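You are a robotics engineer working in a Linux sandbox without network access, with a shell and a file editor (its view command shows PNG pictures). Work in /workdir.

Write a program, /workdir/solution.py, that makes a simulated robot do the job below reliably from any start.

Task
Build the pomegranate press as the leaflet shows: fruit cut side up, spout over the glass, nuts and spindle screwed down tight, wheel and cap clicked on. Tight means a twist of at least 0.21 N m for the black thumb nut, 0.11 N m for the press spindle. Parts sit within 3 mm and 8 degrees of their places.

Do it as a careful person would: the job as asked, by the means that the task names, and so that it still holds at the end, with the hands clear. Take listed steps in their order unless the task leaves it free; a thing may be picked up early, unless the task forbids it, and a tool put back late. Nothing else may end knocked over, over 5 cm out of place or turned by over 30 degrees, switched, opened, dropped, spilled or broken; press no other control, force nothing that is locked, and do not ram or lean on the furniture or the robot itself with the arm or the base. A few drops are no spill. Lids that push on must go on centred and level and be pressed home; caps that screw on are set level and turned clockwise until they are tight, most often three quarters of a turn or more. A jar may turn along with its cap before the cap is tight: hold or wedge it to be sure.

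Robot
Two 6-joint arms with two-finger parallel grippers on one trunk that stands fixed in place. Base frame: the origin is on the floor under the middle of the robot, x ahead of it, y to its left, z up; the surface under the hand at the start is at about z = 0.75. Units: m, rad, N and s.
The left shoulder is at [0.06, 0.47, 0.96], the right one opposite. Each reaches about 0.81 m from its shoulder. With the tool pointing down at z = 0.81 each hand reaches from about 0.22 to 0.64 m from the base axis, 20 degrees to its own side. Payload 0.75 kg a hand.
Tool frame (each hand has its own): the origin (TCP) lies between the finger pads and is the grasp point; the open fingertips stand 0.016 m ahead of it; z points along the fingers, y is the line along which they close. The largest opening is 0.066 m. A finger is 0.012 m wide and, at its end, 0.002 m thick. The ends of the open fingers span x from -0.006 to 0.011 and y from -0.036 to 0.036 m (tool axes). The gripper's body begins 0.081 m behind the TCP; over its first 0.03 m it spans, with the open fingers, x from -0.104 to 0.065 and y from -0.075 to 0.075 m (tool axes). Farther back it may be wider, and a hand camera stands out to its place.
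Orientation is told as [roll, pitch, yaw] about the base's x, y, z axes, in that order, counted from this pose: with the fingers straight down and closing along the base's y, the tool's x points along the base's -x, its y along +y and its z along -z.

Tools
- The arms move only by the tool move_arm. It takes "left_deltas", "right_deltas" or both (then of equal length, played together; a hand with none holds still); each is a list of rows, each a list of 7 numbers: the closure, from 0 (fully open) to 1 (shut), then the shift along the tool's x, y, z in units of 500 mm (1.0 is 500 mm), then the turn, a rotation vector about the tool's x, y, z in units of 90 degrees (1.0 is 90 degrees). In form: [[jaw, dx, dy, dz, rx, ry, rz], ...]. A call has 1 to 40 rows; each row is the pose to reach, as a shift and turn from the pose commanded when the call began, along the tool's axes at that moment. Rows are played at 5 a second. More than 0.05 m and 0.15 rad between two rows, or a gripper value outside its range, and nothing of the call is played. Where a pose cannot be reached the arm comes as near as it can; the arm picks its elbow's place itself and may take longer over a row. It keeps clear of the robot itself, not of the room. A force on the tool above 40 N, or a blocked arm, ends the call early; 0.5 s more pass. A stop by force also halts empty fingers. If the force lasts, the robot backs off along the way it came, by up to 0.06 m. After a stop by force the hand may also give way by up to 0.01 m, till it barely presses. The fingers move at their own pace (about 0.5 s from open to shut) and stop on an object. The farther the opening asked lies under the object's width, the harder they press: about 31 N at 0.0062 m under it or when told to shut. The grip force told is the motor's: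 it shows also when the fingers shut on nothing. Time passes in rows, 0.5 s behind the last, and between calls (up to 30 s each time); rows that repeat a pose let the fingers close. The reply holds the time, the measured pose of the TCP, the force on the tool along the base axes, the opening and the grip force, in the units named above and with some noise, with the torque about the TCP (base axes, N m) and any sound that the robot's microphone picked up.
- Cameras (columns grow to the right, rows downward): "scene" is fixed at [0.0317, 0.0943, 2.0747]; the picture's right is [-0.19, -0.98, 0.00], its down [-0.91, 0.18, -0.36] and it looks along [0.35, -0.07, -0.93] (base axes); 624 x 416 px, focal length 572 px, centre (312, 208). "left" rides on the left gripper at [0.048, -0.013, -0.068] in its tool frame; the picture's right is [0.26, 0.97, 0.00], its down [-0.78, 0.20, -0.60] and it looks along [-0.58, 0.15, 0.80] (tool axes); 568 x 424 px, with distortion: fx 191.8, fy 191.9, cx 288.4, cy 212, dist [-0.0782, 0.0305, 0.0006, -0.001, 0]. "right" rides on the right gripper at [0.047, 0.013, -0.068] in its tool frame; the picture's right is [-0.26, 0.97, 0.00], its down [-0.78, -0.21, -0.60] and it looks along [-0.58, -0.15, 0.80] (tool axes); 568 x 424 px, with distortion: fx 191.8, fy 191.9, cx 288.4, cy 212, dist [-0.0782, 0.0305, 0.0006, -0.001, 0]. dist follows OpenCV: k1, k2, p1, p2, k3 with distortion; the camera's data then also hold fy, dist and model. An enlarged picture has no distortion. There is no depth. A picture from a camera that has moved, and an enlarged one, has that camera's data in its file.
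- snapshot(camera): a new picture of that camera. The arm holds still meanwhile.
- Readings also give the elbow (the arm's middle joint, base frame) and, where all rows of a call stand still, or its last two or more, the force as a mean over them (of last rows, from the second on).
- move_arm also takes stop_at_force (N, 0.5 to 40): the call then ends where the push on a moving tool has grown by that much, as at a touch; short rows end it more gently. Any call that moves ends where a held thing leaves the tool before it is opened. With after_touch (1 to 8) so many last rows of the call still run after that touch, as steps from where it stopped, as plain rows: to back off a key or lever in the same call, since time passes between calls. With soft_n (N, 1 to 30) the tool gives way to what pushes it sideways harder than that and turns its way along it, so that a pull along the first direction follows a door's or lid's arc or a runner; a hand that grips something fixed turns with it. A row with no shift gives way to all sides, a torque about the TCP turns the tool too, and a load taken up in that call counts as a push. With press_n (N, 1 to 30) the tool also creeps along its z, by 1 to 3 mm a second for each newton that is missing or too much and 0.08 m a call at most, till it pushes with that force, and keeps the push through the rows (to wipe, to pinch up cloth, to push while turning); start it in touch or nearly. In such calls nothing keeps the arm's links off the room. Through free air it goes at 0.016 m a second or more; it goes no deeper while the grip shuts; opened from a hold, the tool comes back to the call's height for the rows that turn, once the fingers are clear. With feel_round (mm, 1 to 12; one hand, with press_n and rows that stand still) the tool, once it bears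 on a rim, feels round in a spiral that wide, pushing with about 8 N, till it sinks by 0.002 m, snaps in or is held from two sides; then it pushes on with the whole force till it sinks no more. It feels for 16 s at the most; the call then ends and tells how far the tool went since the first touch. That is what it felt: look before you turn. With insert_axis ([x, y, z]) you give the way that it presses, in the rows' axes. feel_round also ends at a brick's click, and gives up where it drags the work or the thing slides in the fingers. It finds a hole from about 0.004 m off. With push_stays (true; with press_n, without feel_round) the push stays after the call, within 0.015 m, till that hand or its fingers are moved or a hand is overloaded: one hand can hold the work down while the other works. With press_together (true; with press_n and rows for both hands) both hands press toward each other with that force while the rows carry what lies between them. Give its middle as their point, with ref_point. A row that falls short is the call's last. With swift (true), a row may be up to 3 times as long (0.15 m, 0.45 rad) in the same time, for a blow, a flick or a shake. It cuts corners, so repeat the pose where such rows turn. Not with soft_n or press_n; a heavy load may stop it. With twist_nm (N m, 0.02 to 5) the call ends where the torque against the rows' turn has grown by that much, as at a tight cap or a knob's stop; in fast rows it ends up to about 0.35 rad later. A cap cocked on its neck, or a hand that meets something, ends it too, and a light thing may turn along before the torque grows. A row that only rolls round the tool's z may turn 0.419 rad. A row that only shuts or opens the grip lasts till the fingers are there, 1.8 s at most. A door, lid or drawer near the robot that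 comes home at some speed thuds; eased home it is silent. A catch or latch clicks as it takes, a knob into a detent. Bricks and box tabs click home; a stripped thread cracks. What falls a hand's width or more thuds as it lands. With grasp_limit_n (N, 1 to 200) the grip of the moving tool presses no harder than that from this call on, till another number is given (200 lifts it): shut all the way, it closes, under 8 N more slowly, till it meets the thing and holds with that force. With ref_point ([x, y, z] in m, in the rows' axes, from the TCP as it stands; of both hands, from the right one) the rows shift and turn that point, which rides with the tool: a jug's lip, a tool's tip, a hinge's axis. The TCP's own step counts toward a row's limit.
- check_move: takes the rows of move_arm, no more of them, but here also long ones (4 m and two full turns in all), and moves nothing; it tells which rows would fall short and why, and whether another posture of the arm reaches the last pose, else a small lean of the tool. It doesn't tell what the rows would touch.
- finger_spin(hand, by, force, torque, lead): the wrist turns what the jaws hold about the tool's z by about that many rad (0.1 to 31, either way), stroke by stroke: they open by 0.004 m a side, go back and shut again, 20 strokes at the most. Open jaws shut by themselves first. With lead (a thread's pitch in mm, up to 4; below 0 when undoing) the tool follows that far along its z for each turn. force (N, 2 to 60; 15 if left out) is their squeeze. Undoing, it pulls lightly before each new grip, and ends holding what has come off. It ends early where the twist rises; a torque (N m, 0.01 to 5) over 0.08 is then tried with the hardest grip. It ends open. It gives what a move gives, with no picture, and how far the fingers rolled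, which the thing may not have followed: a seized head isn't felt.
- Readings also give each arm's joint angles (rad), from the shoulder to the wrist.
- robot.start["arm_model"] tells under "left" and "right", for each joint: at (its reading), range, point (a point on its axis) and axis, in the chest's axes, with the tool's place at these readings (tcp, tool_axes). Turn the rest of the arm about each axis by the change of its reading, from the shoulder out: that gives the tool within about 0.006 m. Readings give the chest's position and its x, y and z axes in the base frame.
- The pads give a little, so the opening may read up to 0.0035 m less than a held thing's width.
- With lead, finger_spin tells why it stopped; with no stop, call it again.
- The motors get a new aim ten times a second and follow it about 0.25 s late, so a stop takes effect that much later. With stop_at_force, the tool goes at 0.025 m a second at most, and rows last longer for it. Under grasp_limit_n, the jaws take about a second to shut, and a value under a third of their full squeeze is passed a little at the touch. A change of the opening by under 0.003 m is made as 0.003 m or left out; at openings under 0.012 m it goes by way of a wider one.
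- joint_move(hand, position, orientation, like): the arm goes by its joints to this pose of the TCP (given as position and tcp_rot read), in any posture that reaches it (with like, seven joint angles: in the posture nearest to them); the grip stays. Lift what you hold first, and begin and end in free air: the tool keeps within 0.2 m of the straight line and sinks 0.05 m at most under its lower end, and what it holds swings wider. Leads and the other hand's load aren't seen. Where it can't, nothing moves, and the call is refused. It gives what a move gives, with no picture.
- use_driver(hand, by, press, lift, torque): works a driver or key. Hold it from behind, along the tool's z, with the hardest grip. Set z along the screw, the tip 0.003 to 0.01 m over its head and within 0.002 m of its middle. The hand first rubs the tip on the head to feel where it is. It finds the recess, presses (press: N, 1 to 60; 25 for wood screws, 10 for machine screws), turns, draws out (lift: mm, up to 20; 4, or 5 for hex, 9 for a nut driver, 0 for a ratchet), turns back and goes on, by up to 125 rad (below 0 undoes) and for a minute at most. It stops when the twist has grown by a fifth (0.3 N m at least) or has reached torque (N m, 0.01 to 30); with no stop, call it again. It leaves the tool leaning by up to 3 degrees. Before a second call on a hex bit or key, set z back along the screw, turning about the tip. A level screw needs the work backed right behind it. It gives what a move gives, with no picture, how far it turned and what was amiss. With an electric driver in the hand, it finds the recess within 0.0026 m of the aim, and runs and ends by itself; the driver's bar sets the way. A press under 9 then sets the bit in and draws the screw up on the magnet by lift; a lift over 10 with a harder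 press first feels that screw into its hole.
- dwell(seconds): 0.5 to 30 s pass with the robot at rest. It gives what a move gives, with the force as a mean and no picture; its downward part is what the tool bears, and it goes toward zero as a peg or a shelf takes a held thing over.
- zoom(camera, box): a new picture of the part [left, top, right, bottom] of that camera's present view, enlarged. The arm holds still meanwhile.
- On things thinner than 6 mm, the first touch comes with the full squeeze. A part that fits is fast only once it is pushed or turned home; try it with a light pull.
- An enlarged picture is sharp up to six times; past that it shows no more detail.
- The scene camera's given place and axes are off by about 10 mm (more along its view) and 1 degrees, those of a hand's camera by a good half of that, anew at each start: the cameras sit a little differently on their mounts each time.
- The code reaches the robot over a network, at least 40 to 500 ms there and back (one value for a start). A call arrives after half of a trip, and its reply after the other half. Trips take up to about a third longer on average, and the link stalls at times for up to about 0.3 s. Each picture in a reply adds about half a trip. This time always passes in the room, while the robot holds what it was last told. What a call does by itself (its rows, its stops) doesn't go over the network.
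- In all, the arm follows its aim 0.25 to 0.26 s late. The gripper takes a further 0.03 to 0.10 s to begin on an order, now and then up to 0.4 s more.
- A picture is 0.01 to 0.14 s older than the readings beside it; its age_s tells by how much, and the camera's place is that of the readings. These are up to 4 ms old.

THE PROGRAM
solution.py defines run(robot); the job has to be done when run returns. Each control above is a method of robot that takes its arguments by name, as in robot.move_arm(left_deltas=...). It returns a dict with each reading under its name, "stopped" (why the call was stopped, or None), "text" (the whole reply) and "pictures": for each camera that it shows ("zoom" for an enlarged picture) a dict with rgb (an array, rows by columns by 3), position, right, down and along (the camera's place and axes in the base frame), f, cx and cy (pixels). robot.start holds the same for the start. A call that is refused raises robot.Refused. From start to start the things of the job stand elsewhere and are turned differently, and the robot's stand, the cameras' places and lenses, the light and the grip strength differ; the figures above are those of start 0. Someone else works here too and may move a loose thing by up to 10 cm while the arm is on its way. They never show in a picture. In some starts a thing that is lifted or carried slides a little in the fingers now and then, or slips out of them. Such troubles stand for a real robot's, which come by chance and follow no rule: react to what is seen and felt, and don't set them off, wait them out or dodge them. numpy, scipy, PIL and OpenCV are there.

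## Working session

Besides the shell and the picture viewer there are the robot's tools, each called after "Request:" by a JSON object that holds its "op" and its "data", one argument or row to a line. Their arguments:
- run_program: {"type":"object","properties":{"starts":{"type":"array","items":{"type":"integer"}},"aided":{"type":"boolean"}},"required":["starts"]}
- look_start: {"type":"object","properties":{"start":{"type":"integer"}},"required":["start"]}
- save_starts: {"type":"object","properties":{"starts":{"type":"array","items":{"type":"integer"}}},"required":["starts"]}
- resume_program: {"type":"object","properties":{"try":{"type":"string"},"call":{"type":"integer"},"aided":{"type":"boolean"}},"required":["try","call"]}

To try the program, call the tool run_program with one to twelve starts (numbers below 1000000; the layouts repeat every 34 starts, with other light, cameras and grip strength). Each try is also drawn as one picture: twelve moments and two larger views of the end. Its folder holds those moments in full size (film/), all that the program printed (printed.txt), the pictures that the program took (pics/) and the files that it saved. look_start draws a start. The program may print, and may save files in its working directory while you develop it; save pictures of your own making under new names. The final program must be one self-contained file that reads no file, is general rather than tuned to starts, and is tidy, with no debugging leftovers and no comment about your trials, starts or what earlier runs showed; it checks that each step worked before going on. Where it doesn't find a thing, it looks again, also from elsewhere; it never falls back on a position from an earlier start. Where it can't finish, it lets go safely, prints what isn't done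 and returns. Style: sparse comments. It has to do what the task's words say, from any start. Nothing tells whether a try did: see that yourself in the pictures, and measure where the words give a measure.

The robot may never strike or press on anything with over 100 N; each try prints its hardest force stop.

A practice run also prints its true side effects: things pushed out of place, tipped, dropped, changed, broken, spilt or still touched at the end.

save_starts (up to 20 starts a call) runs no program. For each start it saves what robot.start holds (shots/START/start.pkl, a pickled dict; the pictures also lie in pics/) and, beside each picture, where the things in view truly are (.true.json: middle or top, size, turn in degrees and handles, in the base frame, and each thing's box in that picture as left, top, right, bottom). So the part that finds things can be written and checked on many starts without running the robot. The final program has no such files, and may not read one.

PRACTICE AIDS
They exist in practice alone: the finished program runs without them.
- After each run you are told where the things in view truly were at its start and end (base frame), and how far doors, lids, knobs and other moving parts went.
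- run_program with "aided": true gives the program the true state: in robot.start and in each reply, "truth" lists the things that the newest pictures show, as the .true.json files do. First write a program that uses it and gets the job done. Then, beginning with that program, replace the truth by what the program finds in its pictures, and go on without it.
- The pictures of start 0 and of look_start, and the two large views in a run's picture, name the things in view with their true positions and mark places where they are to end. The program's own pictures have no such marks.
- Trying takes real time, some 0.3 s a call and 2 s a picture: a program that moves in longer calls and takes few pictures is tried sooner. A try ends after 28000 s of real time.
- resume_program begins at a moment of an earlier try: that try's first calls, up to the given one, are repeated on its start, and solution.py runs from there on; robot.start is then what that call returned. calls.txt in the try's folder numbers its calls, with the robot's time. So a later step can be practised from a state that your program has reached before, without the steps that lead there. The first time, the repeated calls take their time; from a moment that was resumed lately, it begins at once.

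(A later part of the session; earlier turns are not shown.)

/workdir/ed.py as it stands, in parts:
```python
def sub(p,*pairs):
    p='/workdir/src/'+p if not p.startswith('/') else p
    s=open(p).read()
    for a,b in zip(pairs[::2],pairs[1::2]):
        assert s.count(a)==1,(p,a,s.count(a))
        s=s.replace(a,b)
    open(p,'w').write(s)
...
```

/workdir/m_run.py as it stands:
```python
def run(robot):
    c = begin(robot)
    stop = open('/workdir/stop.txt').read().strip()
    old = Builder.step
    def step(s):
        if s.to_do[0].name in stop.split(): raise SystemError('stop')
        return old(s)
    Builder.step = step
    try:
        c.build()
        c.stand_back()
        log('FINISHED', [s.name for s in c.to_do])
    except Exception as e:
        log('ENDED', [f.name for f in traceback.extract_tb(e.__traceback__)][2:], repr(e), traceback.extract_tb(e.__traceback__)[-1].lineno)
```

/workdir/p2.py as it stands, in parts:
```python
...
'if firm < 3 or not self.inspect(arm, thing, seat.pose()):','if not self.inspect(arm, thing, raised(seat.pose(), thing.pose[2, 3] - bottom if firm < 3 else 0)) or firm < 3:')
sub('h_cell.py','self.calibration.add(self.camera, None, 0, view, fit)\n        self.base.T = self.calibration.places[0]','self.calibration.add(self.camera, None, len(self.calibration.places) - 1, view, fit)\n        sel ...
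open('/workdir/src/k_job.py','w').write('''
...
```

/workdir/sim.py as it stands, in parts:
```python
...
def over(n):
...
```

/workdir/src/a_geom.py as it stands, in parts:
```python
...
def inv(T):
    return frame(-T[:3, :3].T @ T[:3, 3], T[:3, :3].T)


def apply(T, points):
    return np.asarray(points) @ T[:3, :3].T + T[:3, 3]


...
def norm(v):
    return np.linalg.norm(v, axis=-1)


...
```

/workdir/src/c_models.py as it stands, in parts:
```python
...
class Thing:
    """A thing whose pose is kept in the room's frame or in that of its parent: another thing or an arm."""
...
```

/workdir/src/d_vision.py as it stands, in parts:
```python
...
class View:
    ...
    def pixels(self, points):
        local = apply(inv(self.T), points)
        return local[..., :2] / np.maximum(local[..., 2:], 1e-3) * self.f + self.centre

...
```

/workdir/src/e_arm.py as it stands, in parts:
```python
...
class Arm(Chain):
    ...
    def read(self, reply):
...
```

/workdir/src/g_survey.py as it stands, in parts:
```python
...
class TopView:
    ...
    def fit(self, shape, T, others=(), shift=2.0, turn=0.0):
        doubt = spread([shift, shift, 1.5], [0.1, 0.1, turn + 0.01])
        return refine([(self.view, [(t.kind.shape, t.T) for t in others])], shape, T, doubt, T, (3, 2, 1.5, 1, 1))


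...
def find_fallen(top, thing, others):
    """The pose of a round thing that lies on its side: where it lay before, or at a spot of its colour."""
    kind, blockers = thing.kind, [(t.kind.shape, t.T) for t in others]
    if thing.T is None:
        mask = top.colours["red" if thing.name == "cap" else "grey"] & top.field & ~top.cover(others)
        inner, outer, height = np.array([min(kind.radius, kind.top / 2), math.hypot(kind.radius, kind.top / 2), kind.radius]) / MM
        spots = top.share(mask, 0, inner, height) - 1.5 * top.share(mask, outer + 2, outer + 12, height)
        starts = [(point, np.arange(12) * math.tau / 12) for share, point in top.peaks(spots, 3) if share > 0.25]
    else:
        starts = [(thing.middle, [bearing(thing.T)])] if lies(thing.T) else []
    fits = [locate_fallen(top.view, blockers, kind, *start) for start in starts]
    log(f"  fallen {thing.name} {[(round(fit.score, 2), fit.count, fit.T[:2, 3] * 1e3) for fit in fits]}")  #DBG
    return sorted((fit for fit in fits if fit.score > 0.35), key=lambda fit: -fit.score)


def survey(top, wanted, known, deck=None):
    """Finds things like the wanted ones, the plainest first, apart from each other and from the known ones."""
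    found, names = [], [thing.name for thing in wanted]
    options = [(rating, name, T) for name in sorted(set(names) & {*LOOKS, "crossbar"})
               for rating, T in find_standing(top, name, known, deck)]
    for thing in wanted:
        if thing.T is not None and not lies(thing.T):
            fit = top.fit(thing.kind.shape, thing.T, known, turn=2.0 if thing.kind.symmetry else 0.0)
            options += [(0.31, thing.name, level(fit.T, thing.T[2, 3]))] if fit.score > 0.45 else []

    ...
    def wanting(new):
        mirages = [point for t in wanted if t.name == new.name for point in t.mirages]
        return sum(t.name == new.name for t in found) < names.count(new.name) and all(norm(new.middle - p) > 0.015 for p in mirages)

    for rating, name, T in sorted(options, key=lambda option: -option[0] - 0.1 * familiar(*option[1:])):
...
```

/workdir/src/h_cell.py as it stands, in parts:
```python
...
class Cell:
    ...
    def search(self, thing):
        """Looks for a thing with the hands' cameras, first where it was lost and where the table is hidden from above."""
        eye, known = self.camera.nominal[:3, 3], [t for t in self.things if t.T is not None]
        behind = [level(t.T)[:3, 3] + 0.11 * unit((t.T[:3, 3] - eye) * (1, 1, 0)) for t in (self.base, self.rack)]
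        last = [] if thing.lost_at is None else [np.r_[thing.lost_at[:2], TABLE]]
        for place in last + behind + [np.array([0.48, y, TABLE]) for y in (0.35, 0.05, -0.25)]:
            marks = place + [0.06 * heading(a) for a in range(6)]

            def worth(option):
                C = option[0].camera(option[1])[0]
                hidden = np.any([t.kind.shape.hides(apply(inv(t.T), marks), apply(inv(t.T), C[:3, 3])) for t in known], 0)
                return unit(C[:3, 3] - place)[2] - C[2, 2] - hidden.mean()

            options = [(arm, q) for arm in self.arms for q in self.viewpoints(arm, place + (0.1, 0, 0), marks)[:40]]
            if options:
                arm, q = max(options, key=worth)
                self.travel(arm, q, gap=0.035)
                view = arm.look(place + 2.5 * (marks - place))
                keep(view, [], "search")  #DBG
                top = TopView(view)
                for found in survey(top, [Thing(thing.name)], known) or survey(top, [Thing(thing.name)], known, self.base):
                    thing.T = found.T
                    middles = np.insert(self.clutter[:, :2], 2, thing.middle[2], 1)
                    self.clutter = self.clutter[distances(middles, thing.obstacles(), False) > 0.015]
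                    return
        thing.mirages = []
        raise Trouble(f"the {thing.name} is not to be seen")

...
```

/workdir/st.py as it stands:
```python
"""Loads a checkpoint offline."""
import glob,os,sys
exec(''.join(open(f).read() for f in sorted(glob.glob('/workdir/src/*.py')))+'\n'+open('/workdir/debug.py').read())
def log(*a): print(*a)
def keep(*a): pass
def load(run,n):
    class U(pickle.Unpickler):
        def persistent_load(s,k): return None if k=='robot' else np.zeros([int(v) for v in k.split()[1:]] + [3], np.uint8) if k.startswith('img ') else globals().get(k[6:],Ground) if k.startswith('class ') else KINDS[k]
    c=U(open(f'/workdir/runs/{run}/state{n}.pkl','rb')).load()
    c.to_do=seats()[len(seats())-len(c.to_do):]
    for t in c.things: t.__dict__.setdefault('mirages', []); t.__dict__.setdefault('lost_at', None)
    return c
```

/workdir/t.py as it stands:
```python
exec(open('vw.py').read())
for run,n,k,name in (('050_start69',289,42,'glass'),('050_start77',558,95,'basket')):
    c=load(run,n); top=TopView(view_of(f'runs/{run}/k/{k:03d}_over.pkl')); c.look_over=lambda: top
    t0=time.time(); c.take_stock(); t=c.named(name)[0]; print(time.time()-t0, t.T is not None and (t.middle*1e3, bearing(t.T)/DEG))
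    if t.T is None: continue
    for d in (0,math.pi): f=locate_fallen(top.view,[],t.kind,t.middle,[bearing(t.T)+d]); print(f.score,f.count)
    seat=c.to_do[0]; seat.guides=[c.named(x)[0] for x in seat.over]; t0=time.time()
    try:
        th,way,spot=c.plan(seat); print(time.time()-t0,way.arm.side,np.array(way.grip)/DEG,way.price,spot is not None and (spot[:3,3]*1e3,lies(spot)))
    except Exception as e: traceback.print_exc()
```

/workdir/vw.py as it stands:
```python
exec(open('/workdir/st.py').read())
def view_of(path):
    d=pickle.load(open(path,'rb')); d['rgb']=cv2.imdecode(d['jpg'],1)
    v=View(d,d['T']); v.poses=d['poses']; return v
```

Request:
{"op": "resume_program", "data": {
  "try": "050_start77",
  "call": 558,
  "aided": true
}}

```text
start 77: the program ran to its end; ended at 1043 s after 119 calls; force stops 0; side effects: none; picture: runs/051_start77/film.png
truly, at the start (base frame, m): red press base middle [0.497, -0.014, 0.846], turned -90.0 degrees; small juice glass middle [0.305, 0.084, 0.771], turned -95.0 degrees; small steel strainer middle [0.346, 0.003, 0.761], turned -139.0 degrees; steel juice pan middle [0.585, 0.214, 0.76], turned -90.0 degrees; white drain disc middle [0.456, 0.2, 0.754], turned -108.0 degrees; pomegranate half middle [0.326, 0.257, 0.763], turned -41.0 degrees; perforated press basket middle [0.658, 0.085, 0.775], turned 173.0 degrees; black press plate middle [0.537, 0.332, 0.765], turned -69.0 degrees; red crossbar middle [0.426, -0.246, 0.763], turned -90.0 degrees; press column middle [0.534, -0.168, 0.83], turned -88.0 degrees; brass washer middle [0.482, -0.184, 0.77], turned -88.0 degrees; press column middle [0.536, -0.223, 0.83], turned -88.0 degrees; brass washer middle [0.484, -0.244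, 0.77], turned -88.0 degrees; black thumb nut middle [0.336, -0.159, 0.758], turned -39.0 degrees; black thumb nut middle [0.616, -0.175, 0.758], turned 169.0 degrees; press spindle middle [0.51, -0.357, 0.762], turned 176.0 degrees
truly, at the end (base frame, m): red press base middle [0.348, 0.029, 0.846], turned -91.0 degrees; small juice glass middle [0.294, 0.03, 0.787], turned -108.0 degrees; small steel strainer middle [0.294, 0.029, 0.806], turned -94.0 degrees; steel juice pan middle [0.359, 0.029, 0.832], turned -92.0 degrees; white drain disc middle [0.376, 0.029, 0.83], turned -109.0 degrees; pomegranate half middle [0.376, 0.027, 0.848], turned -35.0 degrees; perforated press basket middle [0.376, 0.028, 0.851], turned 120.0 degrees; black press plate middle [0.537, 0.332, 0.765], turned -69.0 degrees; red crossbar middle [0.426, -0.246, 0.763], turned -90.0 degrees; press column middle [0.534, -0.168, 0.83], turned -88.0 degrees; brass washer middle [0.482, -0.184, 0.77], turned -88.0 degrees; press column middle [0.536, -0.223, 0.83], turned -88.0 degrees; brass washer middle [0.484, -0.244, 0.77], turned -88.0 degrees; black thumb nut middle [0.336, -0.159, 0.758], turned -39.0 degrees; black thumb nut middle [0.616, -0.175, 0.758], turned 169.0 degrees; press spindle middle [0.51, -0.357, 0.762], turned 176.0 degrees
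```

```bash
cd /workdir; ./L 051_start77 40 | cut -c1-170; echo "disc wheel" > stop.txt; grep -n "TROUBLE\|=== check" runs/050_start74/log.txt | sed -n 5,10p
```

```text
settle 4 [-0.2  0.6  1.1  0.  -0.  -0.2]
  probe over basket thought [ 0.7 -0.7] foot 112.4 TRUE [ 0.5 -0.5] foot 112 tilt 180 yaw -149.0 F [-5.3  8.1 -2.4]
  sink [-0.5  0.2  0.1 -0.1 -0.   0.2]
  sink [-0.4 -0.1  1.  -0.3 -0.1  0.2]
settle 2 [-0.1 -0.4  2.4 -0.1  0.1 -0.2]
  sink [-0.3  0.2  1.2 -0.  -0.   0.1]
settle 2 [-0.4  0.5 -0.3  0.   0.  -0.2]
  sink [ 0.9 -2.2  6.  -0.7 -0.5  0. ]
  sink [ 0.6 -4.3  5.7 -1.2 -0.8 -0.1]
  probe stuck basket thought [4.6 0. ] foot 84.5 TRUE [2.5 0.5] foot 82 tilt 177 yaw -148.0 F [ 0.2 -2.4 12.8]
  vantage 0.68 [22.  0. 15.]
  sight basket score 0.67 n 385 surprise 2.0 [ 0.6  3.1  0.4  3.9 -0.7  0.1]
  sight press score 0.59 n 2636 surprise 1.5 [ 0.   0.   2.  -0.2  0.2 -0. ]
  sight fruit score 0.93 n 73 surprise 0.1 [ 0.4 -0.3  0.  -0.1  0.1 -0. ]
watched fruit at [ 0.7 -1.  85. ] TRUE [ 1.5 -0.5] foot 85 tilt 0 yaw 56.0
  sight basket score 0.72 n 374 surprise 0.0 [ 0.1 -0.   0.1 -0.  -0.1  0. ]
settle 3 [ 0.4 -0.3  0.7  0.1 -0.1  0.1]
  probe over basket thought [-0.3 -1.1] foot 112.8 TRUE [ 0.5 -0.5] foot 112 tilt 180 yaw -149.0 F [ 0.6 -1.1  0.9]
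  sink [ 0.2  0.2  0.7 -0.3  0.  -0. ]
  sink [ 0.2 -0.1  1.6 -0.3  0.  -0. ]
settle 2 [-0.2  0.  -0.2  0.3 -0.1  0. ]
  sink [ 0.1  0.1 -0.6 -0.   0.1  0.1]
settle 0 [-0.1 -0.1 -0.9  0.  -0.1 -0.1]
  sink [ 0.4 -0.2 -0.4 -0.1  0.   0.2]
settle 0 [-0.4  0.2  0.4  0.1 -0.  -0.2]
  sight press score 0.56 n 532 surprise 2.7 [-0.2 -0.1  1.8 -0.5  0.1 -0.1]
  sight basket score 0.66 n 424 surprise 0.3 [ 1.  -0.3  0.5  0.  -0.2  0. ]
seen basket [0.3 1.  0.5] tilt 0.2
  sight basket score 0.66 n 424 surprise 2.1 [-0.   0.   0.4  0.  -0.1  0. ]
seated basket 0.5 yaw 0.0 at [ 0.2  0.2 76. ] TRUE [ 0.5 -0.5] foot 76 tilt 180 yaw -149.0
  sight strainer score 0.64 n 730 surprise 1.6 [ 0.1  0.  -0.5  0.1 -0.1  0. ]
watched strainer at [  0.8 -82.8  45.8] TRUE [  0.9 -82.5] foot 45 tilt 0 yaw -3.0
  wider 0.50 0.51 n 476 476 [ 0.1 -0.   0.2 -0.3 -0.6 -0.7]
  sight pan score 0.50 n 476 surprise 0.9 [ 0.4 -0.2  0.2  0.  -0.2 -0. ]
watched pan at [-0.5 -0.1 72. ] TRUE [ 0.1 -0.5] foot 72 tilt 0 yaw -1.0
  sight fruit score 0.90 n 71 surprise 0.4 [ 0.5 -0.3  0.2  0.1 -0.   0. ]
watched fruit at [ 1.  -0.5 85. ] TRUE [ 1.5 -0.5] foot 85 tilt 0 yaw 56.0
=== checkpoint 677 cpu 25 next plate
TRACE ba 1,-0 t180 | di -0,-1 | gl -0,1 | ha 2,-0 | pa 0,-1 y-1 | st 1,1
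ENDED ['step'] SystemError('stop') 2887
257:=== checkpoint 185 cpu 67 next glass
325:=== checkpoint 233 cpu 75 next strainer
385:=== checkpoint 274 cpu 83 next pan
400:TROUBLE the left arm cannot go there
401:=== checkpoint 286 cpu 89 next pan
405:TROUBLE no free way for the left arm
```

Request:
{"op": "resume_program", "data": {
  "try": "050_start74",
  "call": 286,
  "aided": true
}}

```text
start 74: the program ran to its end; ended at 581 s after 45 calls; force stops 0; side effects: none; picture: runs/052_start74/film.png
truly, at the start (base frame, m): red press base middle [0.561, 0.12, 0.846], turned -98.0 degrees; small juice glass middle [0.374, 0.184, 0.771], turned -16.0 degrees; small steel strainer middle [0.331, 0.003, 0.761], turned -77.0 degrees; steel juice pan middle [0.504, 0.331, 0.76], turned -18.0 degrees; white drain disc middle [0.335, 0.284, 0.754], turned -156.0 degrees; pomegranate half middle [0.35, 0.379, 0.763], turned 79.0 degrees; perforated press basket middle [0.48, 0.462, 0.775], turned -104.0 degrees; black press plate middle [0.373, 0.469, 0.765], turned 30.0 degrees; red crossbar middle [0.41, -0.135, 0.763], turned -90.0 degrees; press column middle [0.533, -0.076, 0.83], turned -96.0 degrees; brass washer middle [0.479, -0.086, 0.77], turned -96.0 degrees; press column middle [0.528, -0.131, 0.83], turned -96.0 degrees; brass washer middle [0.473, -0.146, 0.77], turned -96.0 degrees; black thumb nut middle [0.412, 0.086, 0.758], turned 10.0 degrees; black thumb nut middle [0.426, -0.001, 0.758], turned -128.0 degrees; press spindle middle [0.639, -0.085, 0.762], turned -41.0 degrees
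truly, at the end (base frame, m): red press base middle [0.346, 0.14, 0.846], turned -92.0 degrees; small juice glass middle [0.291, 0.143, 0.787], turned -32.0 degrees; small steel strainer middle [0.292, 0.143, 0.806], turned -106.0 degrees; steel juice pan middle [0.358, 0.14, 0.832], turned -93.0 degrees; white drain disc middle [0.335, 0.284, 0.754], turned -156.0 degrees; pomegranate half middle [0.35, 0.379, 0.763], turned 79.0 degrees; perforated press basket middle [0.48, 0.462, 0.775], turned -104.0 degrees; black press plate middle [0.373, 0.469, 0.765], turned 30.0 degrees; red crossbar middle [0.41, -0.135, 0.763], turned -90.0 degrees; press column middle [0.533, -0.076, 0.83], turned -96.0 degrees; brass washer middle [0.479, -0.086, 0.77], turned -96.0 degrees; press column middle [0.528, -0.131, 0.83], turned -96.0 degrees; brass washer middle [0.473, -0.146, 0.77], turned -96.0 degrees; black thumb nut middle [0.298, -0.061, 0.758], turned 11.0 degrees; black thumb nut middle [0.426, -0.001, 0.758], turned -128.0 degrees; press spindle middle [0.639, -0.085, 0.762], turned -41.0 degrees
```

Request:
{"op": "resume_program", "data": {
  "try": "050_start72",
  "call": 931,
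  "aided": true
}}

```text
start 72: the program ran to its end; ended at 1903 s after 129 calls; force stops 0; side effects: none; picture: runs/053_start72/film.png
truly, at the start (base frame, m): red press base middle [0.479, -0.013, 0.846], turned -93.0 degrees; small juice glass middle [0.309, 0.183, 0.771], turned -28.0 degrees; small steel strainer middle [0.322, 0.01, 0.761], turned 88.0 degrees; steel juice pan middle [0.59, 0.162, 0.76], turned -95.0 degrees; white drain disc middle [0.448, 0.35, 0.754], turned -121.0 degrees; pomegranate half middle [0.332, 0.29, 0.763], turned 89.0 degrees; perforated press basket middle [0.467, 0.23, 0.775], turned -179.0 degrees; black press plate middle [0.655, 0.338, 0.765], turned -13.0 degrees; red crossbar middle [0.415, -0.224, 0.763], turned -88.0 degrees; press column middle [0.545, -0.16, 0.83], turned -90.0 degrees; brass washer middle [0.492, -0.175, 0.77], turned -90.0 degrees; press column middle [0.545, -0.215, 0.83], turned -90.0 degrees; brass washer middle [0.492, -0.235, 0.77], turned -90.0 degrees; black thumb nut middle [0.386, 0.124, 0.758], turned 27.0 degrees; black thumb nut middle [0.621, -0.121, 0.758], turned -128.0 degrees; press spindle middle [0.428, -0.349, 0.762], turned 20.0 degrees
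truly, at the end (base frame, m): red press base middle [0.342, -0.025, 0.846], turned -89.0 degrees; small juice glass middle [0.287, -0.025, 0.787], turned -57.0 degrees; small steel strainer middle [0.288, -0.027, 0.806], turned 28.0 degrees; steel juice pan middle [0.354, -0.024, 0.832], turned -90.0 degrees; white drain disc middle [0.371, -0.024, 0.83], turned -120.0 degrees; pomegranate half middle [0.371, -0.024, 0.848], turned 130.0 degrees; perforated press basket middle [0.371, -0.024, 0.851], turned 179.0 degrees; black press plate middle [0.371, -0.024, 0.877], turned 2.0 degrees; red crossbar middle [0.372, -0.024, 0.919], turned -89.0 degrees; press column middle [0.372, -0.096, 0.836], turned -90.0 degrees; brass washer middle [0.373, -0.097, 0.922], turned -89.0 degrees; press column middle [0.37, 0.048, 0.836], turned -127.0 degrees; brass washer middle [0.37, 0.048, 0.922], turned -112.0 degrees; black thumb nut middle [0.37, 0.047, 0.932], turned 28.0 degrees; black thumb nut middle [0.372, -0.097, 0.932], turned -164.0 degrees; press spindle middle [0.372, -0.024, 0.926], turned 169.0 degrees
Setback with the spindle: the spindle is not where it was
```

```bash
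cd /workdir; ./S 052; ./L 052_start74 14 | cut -c1-170;  ./S 053; grep -v '\[k\|^    [lr]' runs/053_start72/log.txt | head -30 | cut -c1-150
```

```text
== 052_start74 ENDED ['step'] SystemError('stop') 2887  331 cpu 8 next disc felt 0 tries 1
  sight pan score 0.63 n 412 surprise 0.0 [ 0.1  0.   0.  -0.  -0.   0.1]
settle 4 [-0.3  0.6  0.   0.1  0.1 -0. ]
  probe over pan thought [0.7 0.3] foot 80.5 TRUE [-0.1  0.5] foot 80 tilt 0 yaw -1.0 F [ 5.2 -3.2 -0.7]
  sink [ 0.6 -0.5  0.2 -0.2 -0.2  0.1]
  sight press score 0.63 n 865 surprise 1.8 [ 0.5 -0.   0.6 -0.5  0.1  0. ]
  sight pan score 0.63 n 649 surprise 0.1 [ 0.4 -0.3 -0.4 -0.  -0.2 -0.2]
seen pan [ 0.3  0.4 -0.4] tilt 0.2
  sight pan score 0.63 n 650 surprise 1.3 [ 0.  -0.  -0.3 -0.  -0.1  0. ]
seated pan -0.4 yaw -0.0 at [ 0.3  0.4 72. ] TRUE [-0.1  0.5] foot 72 tilt 0 yaw -1.0
  sight strainer score 0.73 n 574 surprise 7.4 [ 0.  -0.3 -1.1  0.  -0.1  0. ]
watched strainer at [ -0.2 -83.4  45.8] TRUE [ -1.1 -82.6] foot 45 tilt 0 yaw -14.0
=== checkpoint 331 cpu 8 next disc
TRACE gl -1,-0 | pa -0,0 y-1 | st -1,1
ENDED ['step'] SystemError('stop') 2887
== 053_start72 ENDED ['step'] SystemError('stop') 2887  1060 cpu 22 next wheel felt 0 tries 1
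   after  (): the spindle is not where it was
  base 0.52 [-0.5 -0.3 -0.  -0.   0.   0.1]
  rack 0.62 [-1.2  0.8  0.3 -0.   0.  -0.3]
plan spindle [(4.6, True), (5.8, False), (5.9, False), (6.4, False)]
pick spindle right az 345 tilt 22 1
  lying spindle score 0.19 tilt 56 [-3.7 -9.7 -3.7  5.4  1.4  3.6]
TROUBLE the spindle is not where it was
=== checkpoint 940 cpu 8 next spindle
TRACE ba -0,1 | cr -0,2 | di -0,1 | gl -1,-0 | ha -0,1 | pa -0,1 y-1 | pl -0,1 | st 1,1
  base 0.53 [-0.5 -0.3 -0.  -0.   0.   0.1]
  rack 0.62 [-1.3  1.   0.5 -0.  -0.  -0.3]
found lying spindle 0.34 [ 454.  -368.6  748.8] tilt 68
found lying spindle 0.34 [ 454.  -368.6  748.8] tilt 68
found lying spindle 0.34 [ 454.  -368.6  748.8] tilt 68
not found spindle False
found lying spindle 0.68 [ 453.  -344.5  760.4] tilt 85
plan spindle [(4.0, True)]
pick spindle right az 180 tilt -72 1
  lying spindle score 0.69 tilt 80 [ 1.   0.7 -4.8 -1.3  4.   0.6]
settle 0 [ 0.5  0.4 -0.  -0.6 -0.   0.1]
settle 3 [-1.3 -0.2  0.1 -0.   0.2 -0.1]
  vantage 0.78 [22. -0. 15.]
  sight spindle score 0.52 n 224 surprise 4.8 [-2.1  0.   2.  -0.8 -0.4  0.1]
  sight press score 0.55 n 1060 surprise 1.2 [-0.8  1.3  1.5  0.   0.1 -0.1]
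  sight spindle score 0.53 n 222 surprise 0.0 [-0.   0.2  0.1  0.2 -0.  -0. ]
settle 4 [-0.7  0.7 -1.4  0.   0.2  0.1]
  probe over spindle thought [0.5 0.6] foot 185.1 TRUE [-0.5  1.5] foot 183 tilt 1 yaw -106.0 F [-1.5 -7.7 -0.9]
  sink [-0.1 -0.4  0.2  0.1  0.   0.1]
  sink [ 0.   0.9  0.3 -0.1 -0.2  0. ]
  sight press score 0.54 n 1366 surprise 0.7 [ 0.1 -0.4  0.7 -0.1  0.2 -0.2]
  sight spindle score 0.53 n 304 surprise 0.4 [-0.8  0.1  0.9 -0.1  0.6 -0. ]
```

```bash
cd /workdir && export OMP_NUM_THREADS=1 OPENBLAS_NUM_THREADS=1; rm -rf runs/05[123]_*/pics; ls runs/051_start77/k | grep jpg | head -8 | tr '\n' ' '; cat > t2.py <<'E'
exec(open('vw.py').read())
rows=[]
fs=sorted(glob.glob('runs/051_start77/k/*basket.pkl'))[:2]+sorted(glob.glob('runs/050_start77/k/*basket.pkl'))[:2]+sorted(glob.glob('runs/050_start70/k/*basket.pkl'))[:1]
for f in fs:
    v=view_of(f); T=v.poses[0]; e=apply(inv(T),v.eye); a0=math.atan2(e[1],e[0]); col=[]
    for r,a1 in ((.034,a0),(.0305,a0+math.pi)):
        z,a=np.meshgrid(np.linspace(.055,-.005,300),a1+np.linspace(-.9,.9,300),indexing='ij')
        P=np.stack([r*np.cos(a),r*np.sin(a),z],-1)
        im=cv2.remap(v.rgb,np.float32(v.pixels(apply(T,P))),None,cv2.INTER_LINEAR); im[25::50,:8]=(0,255,0); col.append(im)
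    rows.append(np.vstack(col))
cv2.imwrite('v/a.png',np.hstack(rows)[...,::-1])
E
python t2.py
```

```text
001_over.jpg 002_basket.jpg 003_basket.jpg 004_over.jpg 005_basket.jpg 006_basket.jpg 007_press.jpg 008_press.jpg 
```

View /workdir/v/a.png

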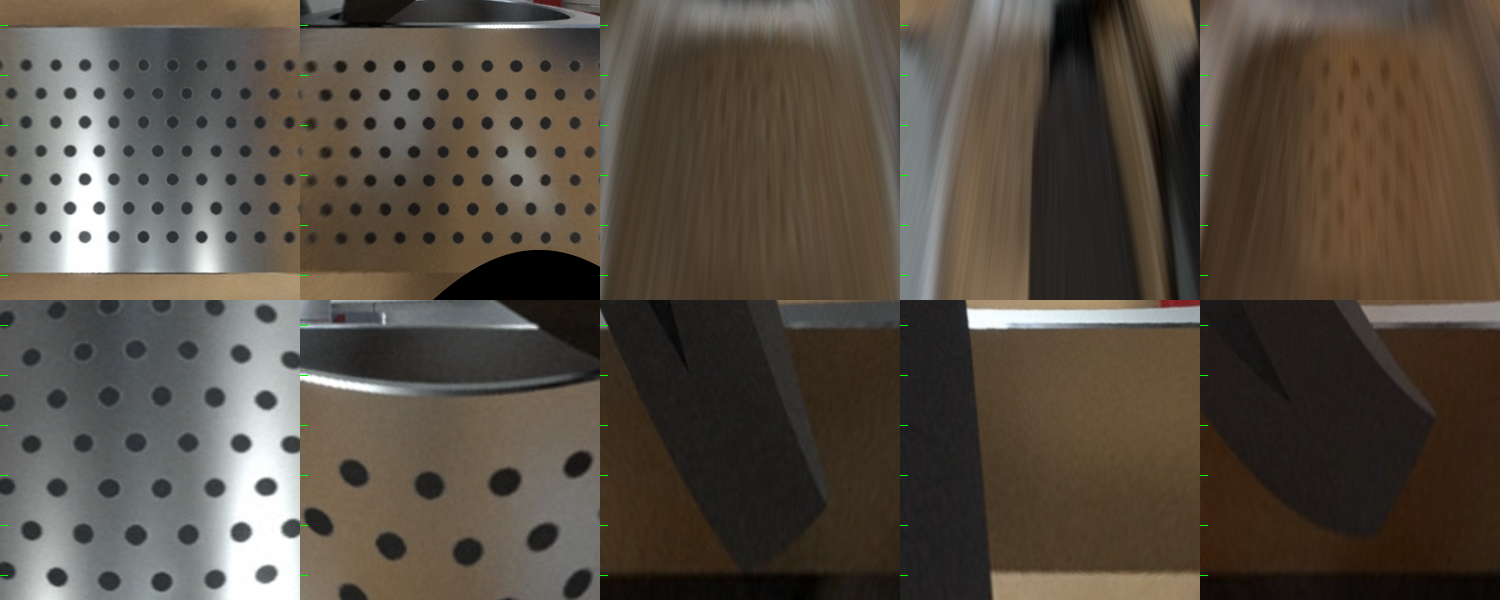

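```bash
cd /workdir && export OMP_NUM_THREADS=1 OPENBLAS_NUM_THREADS=1; cat > p1.py <<'E'
from ed import *
sub('g_survey.py',
'''def survey(top, wanted, known, deck=None):
    """Finds things like the wanted ones, the plainest first, apart from each other and from the known ones."""''',
'''def survey(top, wanted, known, deck=None, patience=1):
    """Finds things like the wanted ones, the plainest first, apart from each other and from the known ones.

    A place that has proved empty `patience` times is passed over.
    """''',
'''        mirages = [point for t in wanted if t.name == new.name for point in t.mirages]
        return sum(t.name == new.name for t in found) < names.count(new.name) and all(norm(new.middle - p) > 0.015 for p in mirages)
''','''        misses = sum(norm(new.middle - point) < 0.015 for t in wanted if t.name == new.name for point in t.mirages)
        return sum(t.name == new.name for t in found) < names.count(new.name) and misses < patience
''',
'''    return sorted((fit for fit in fits if fit.score > 0.35), key=lambda fit: -fit.score)''',
'''    return sorted((fit for fit in fits if fit.score > (0.35 if thing.name == "glass" else 0.43)), key=lambda fit: -fit.score)''')
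sub('h_cell.py','''survey(top, [Thing(thing.name)], known) or survey(top, [Thing(thing.name)], known, self.base)''','''survey(top, [thing], known, None, 2) or survey(top, [thing], known, self.base, 2)''')
E
python p1.py; echo none > stop.txt; python build.py m_run.py; python t.py 2>&1 | grep -c "found lying"; rm -rf src_054; cp -r src src_054; df -h /workdir | tail -1
```

```text
2898 lines
2
/dev/vda        252G  5.6G   76G   7% /
```

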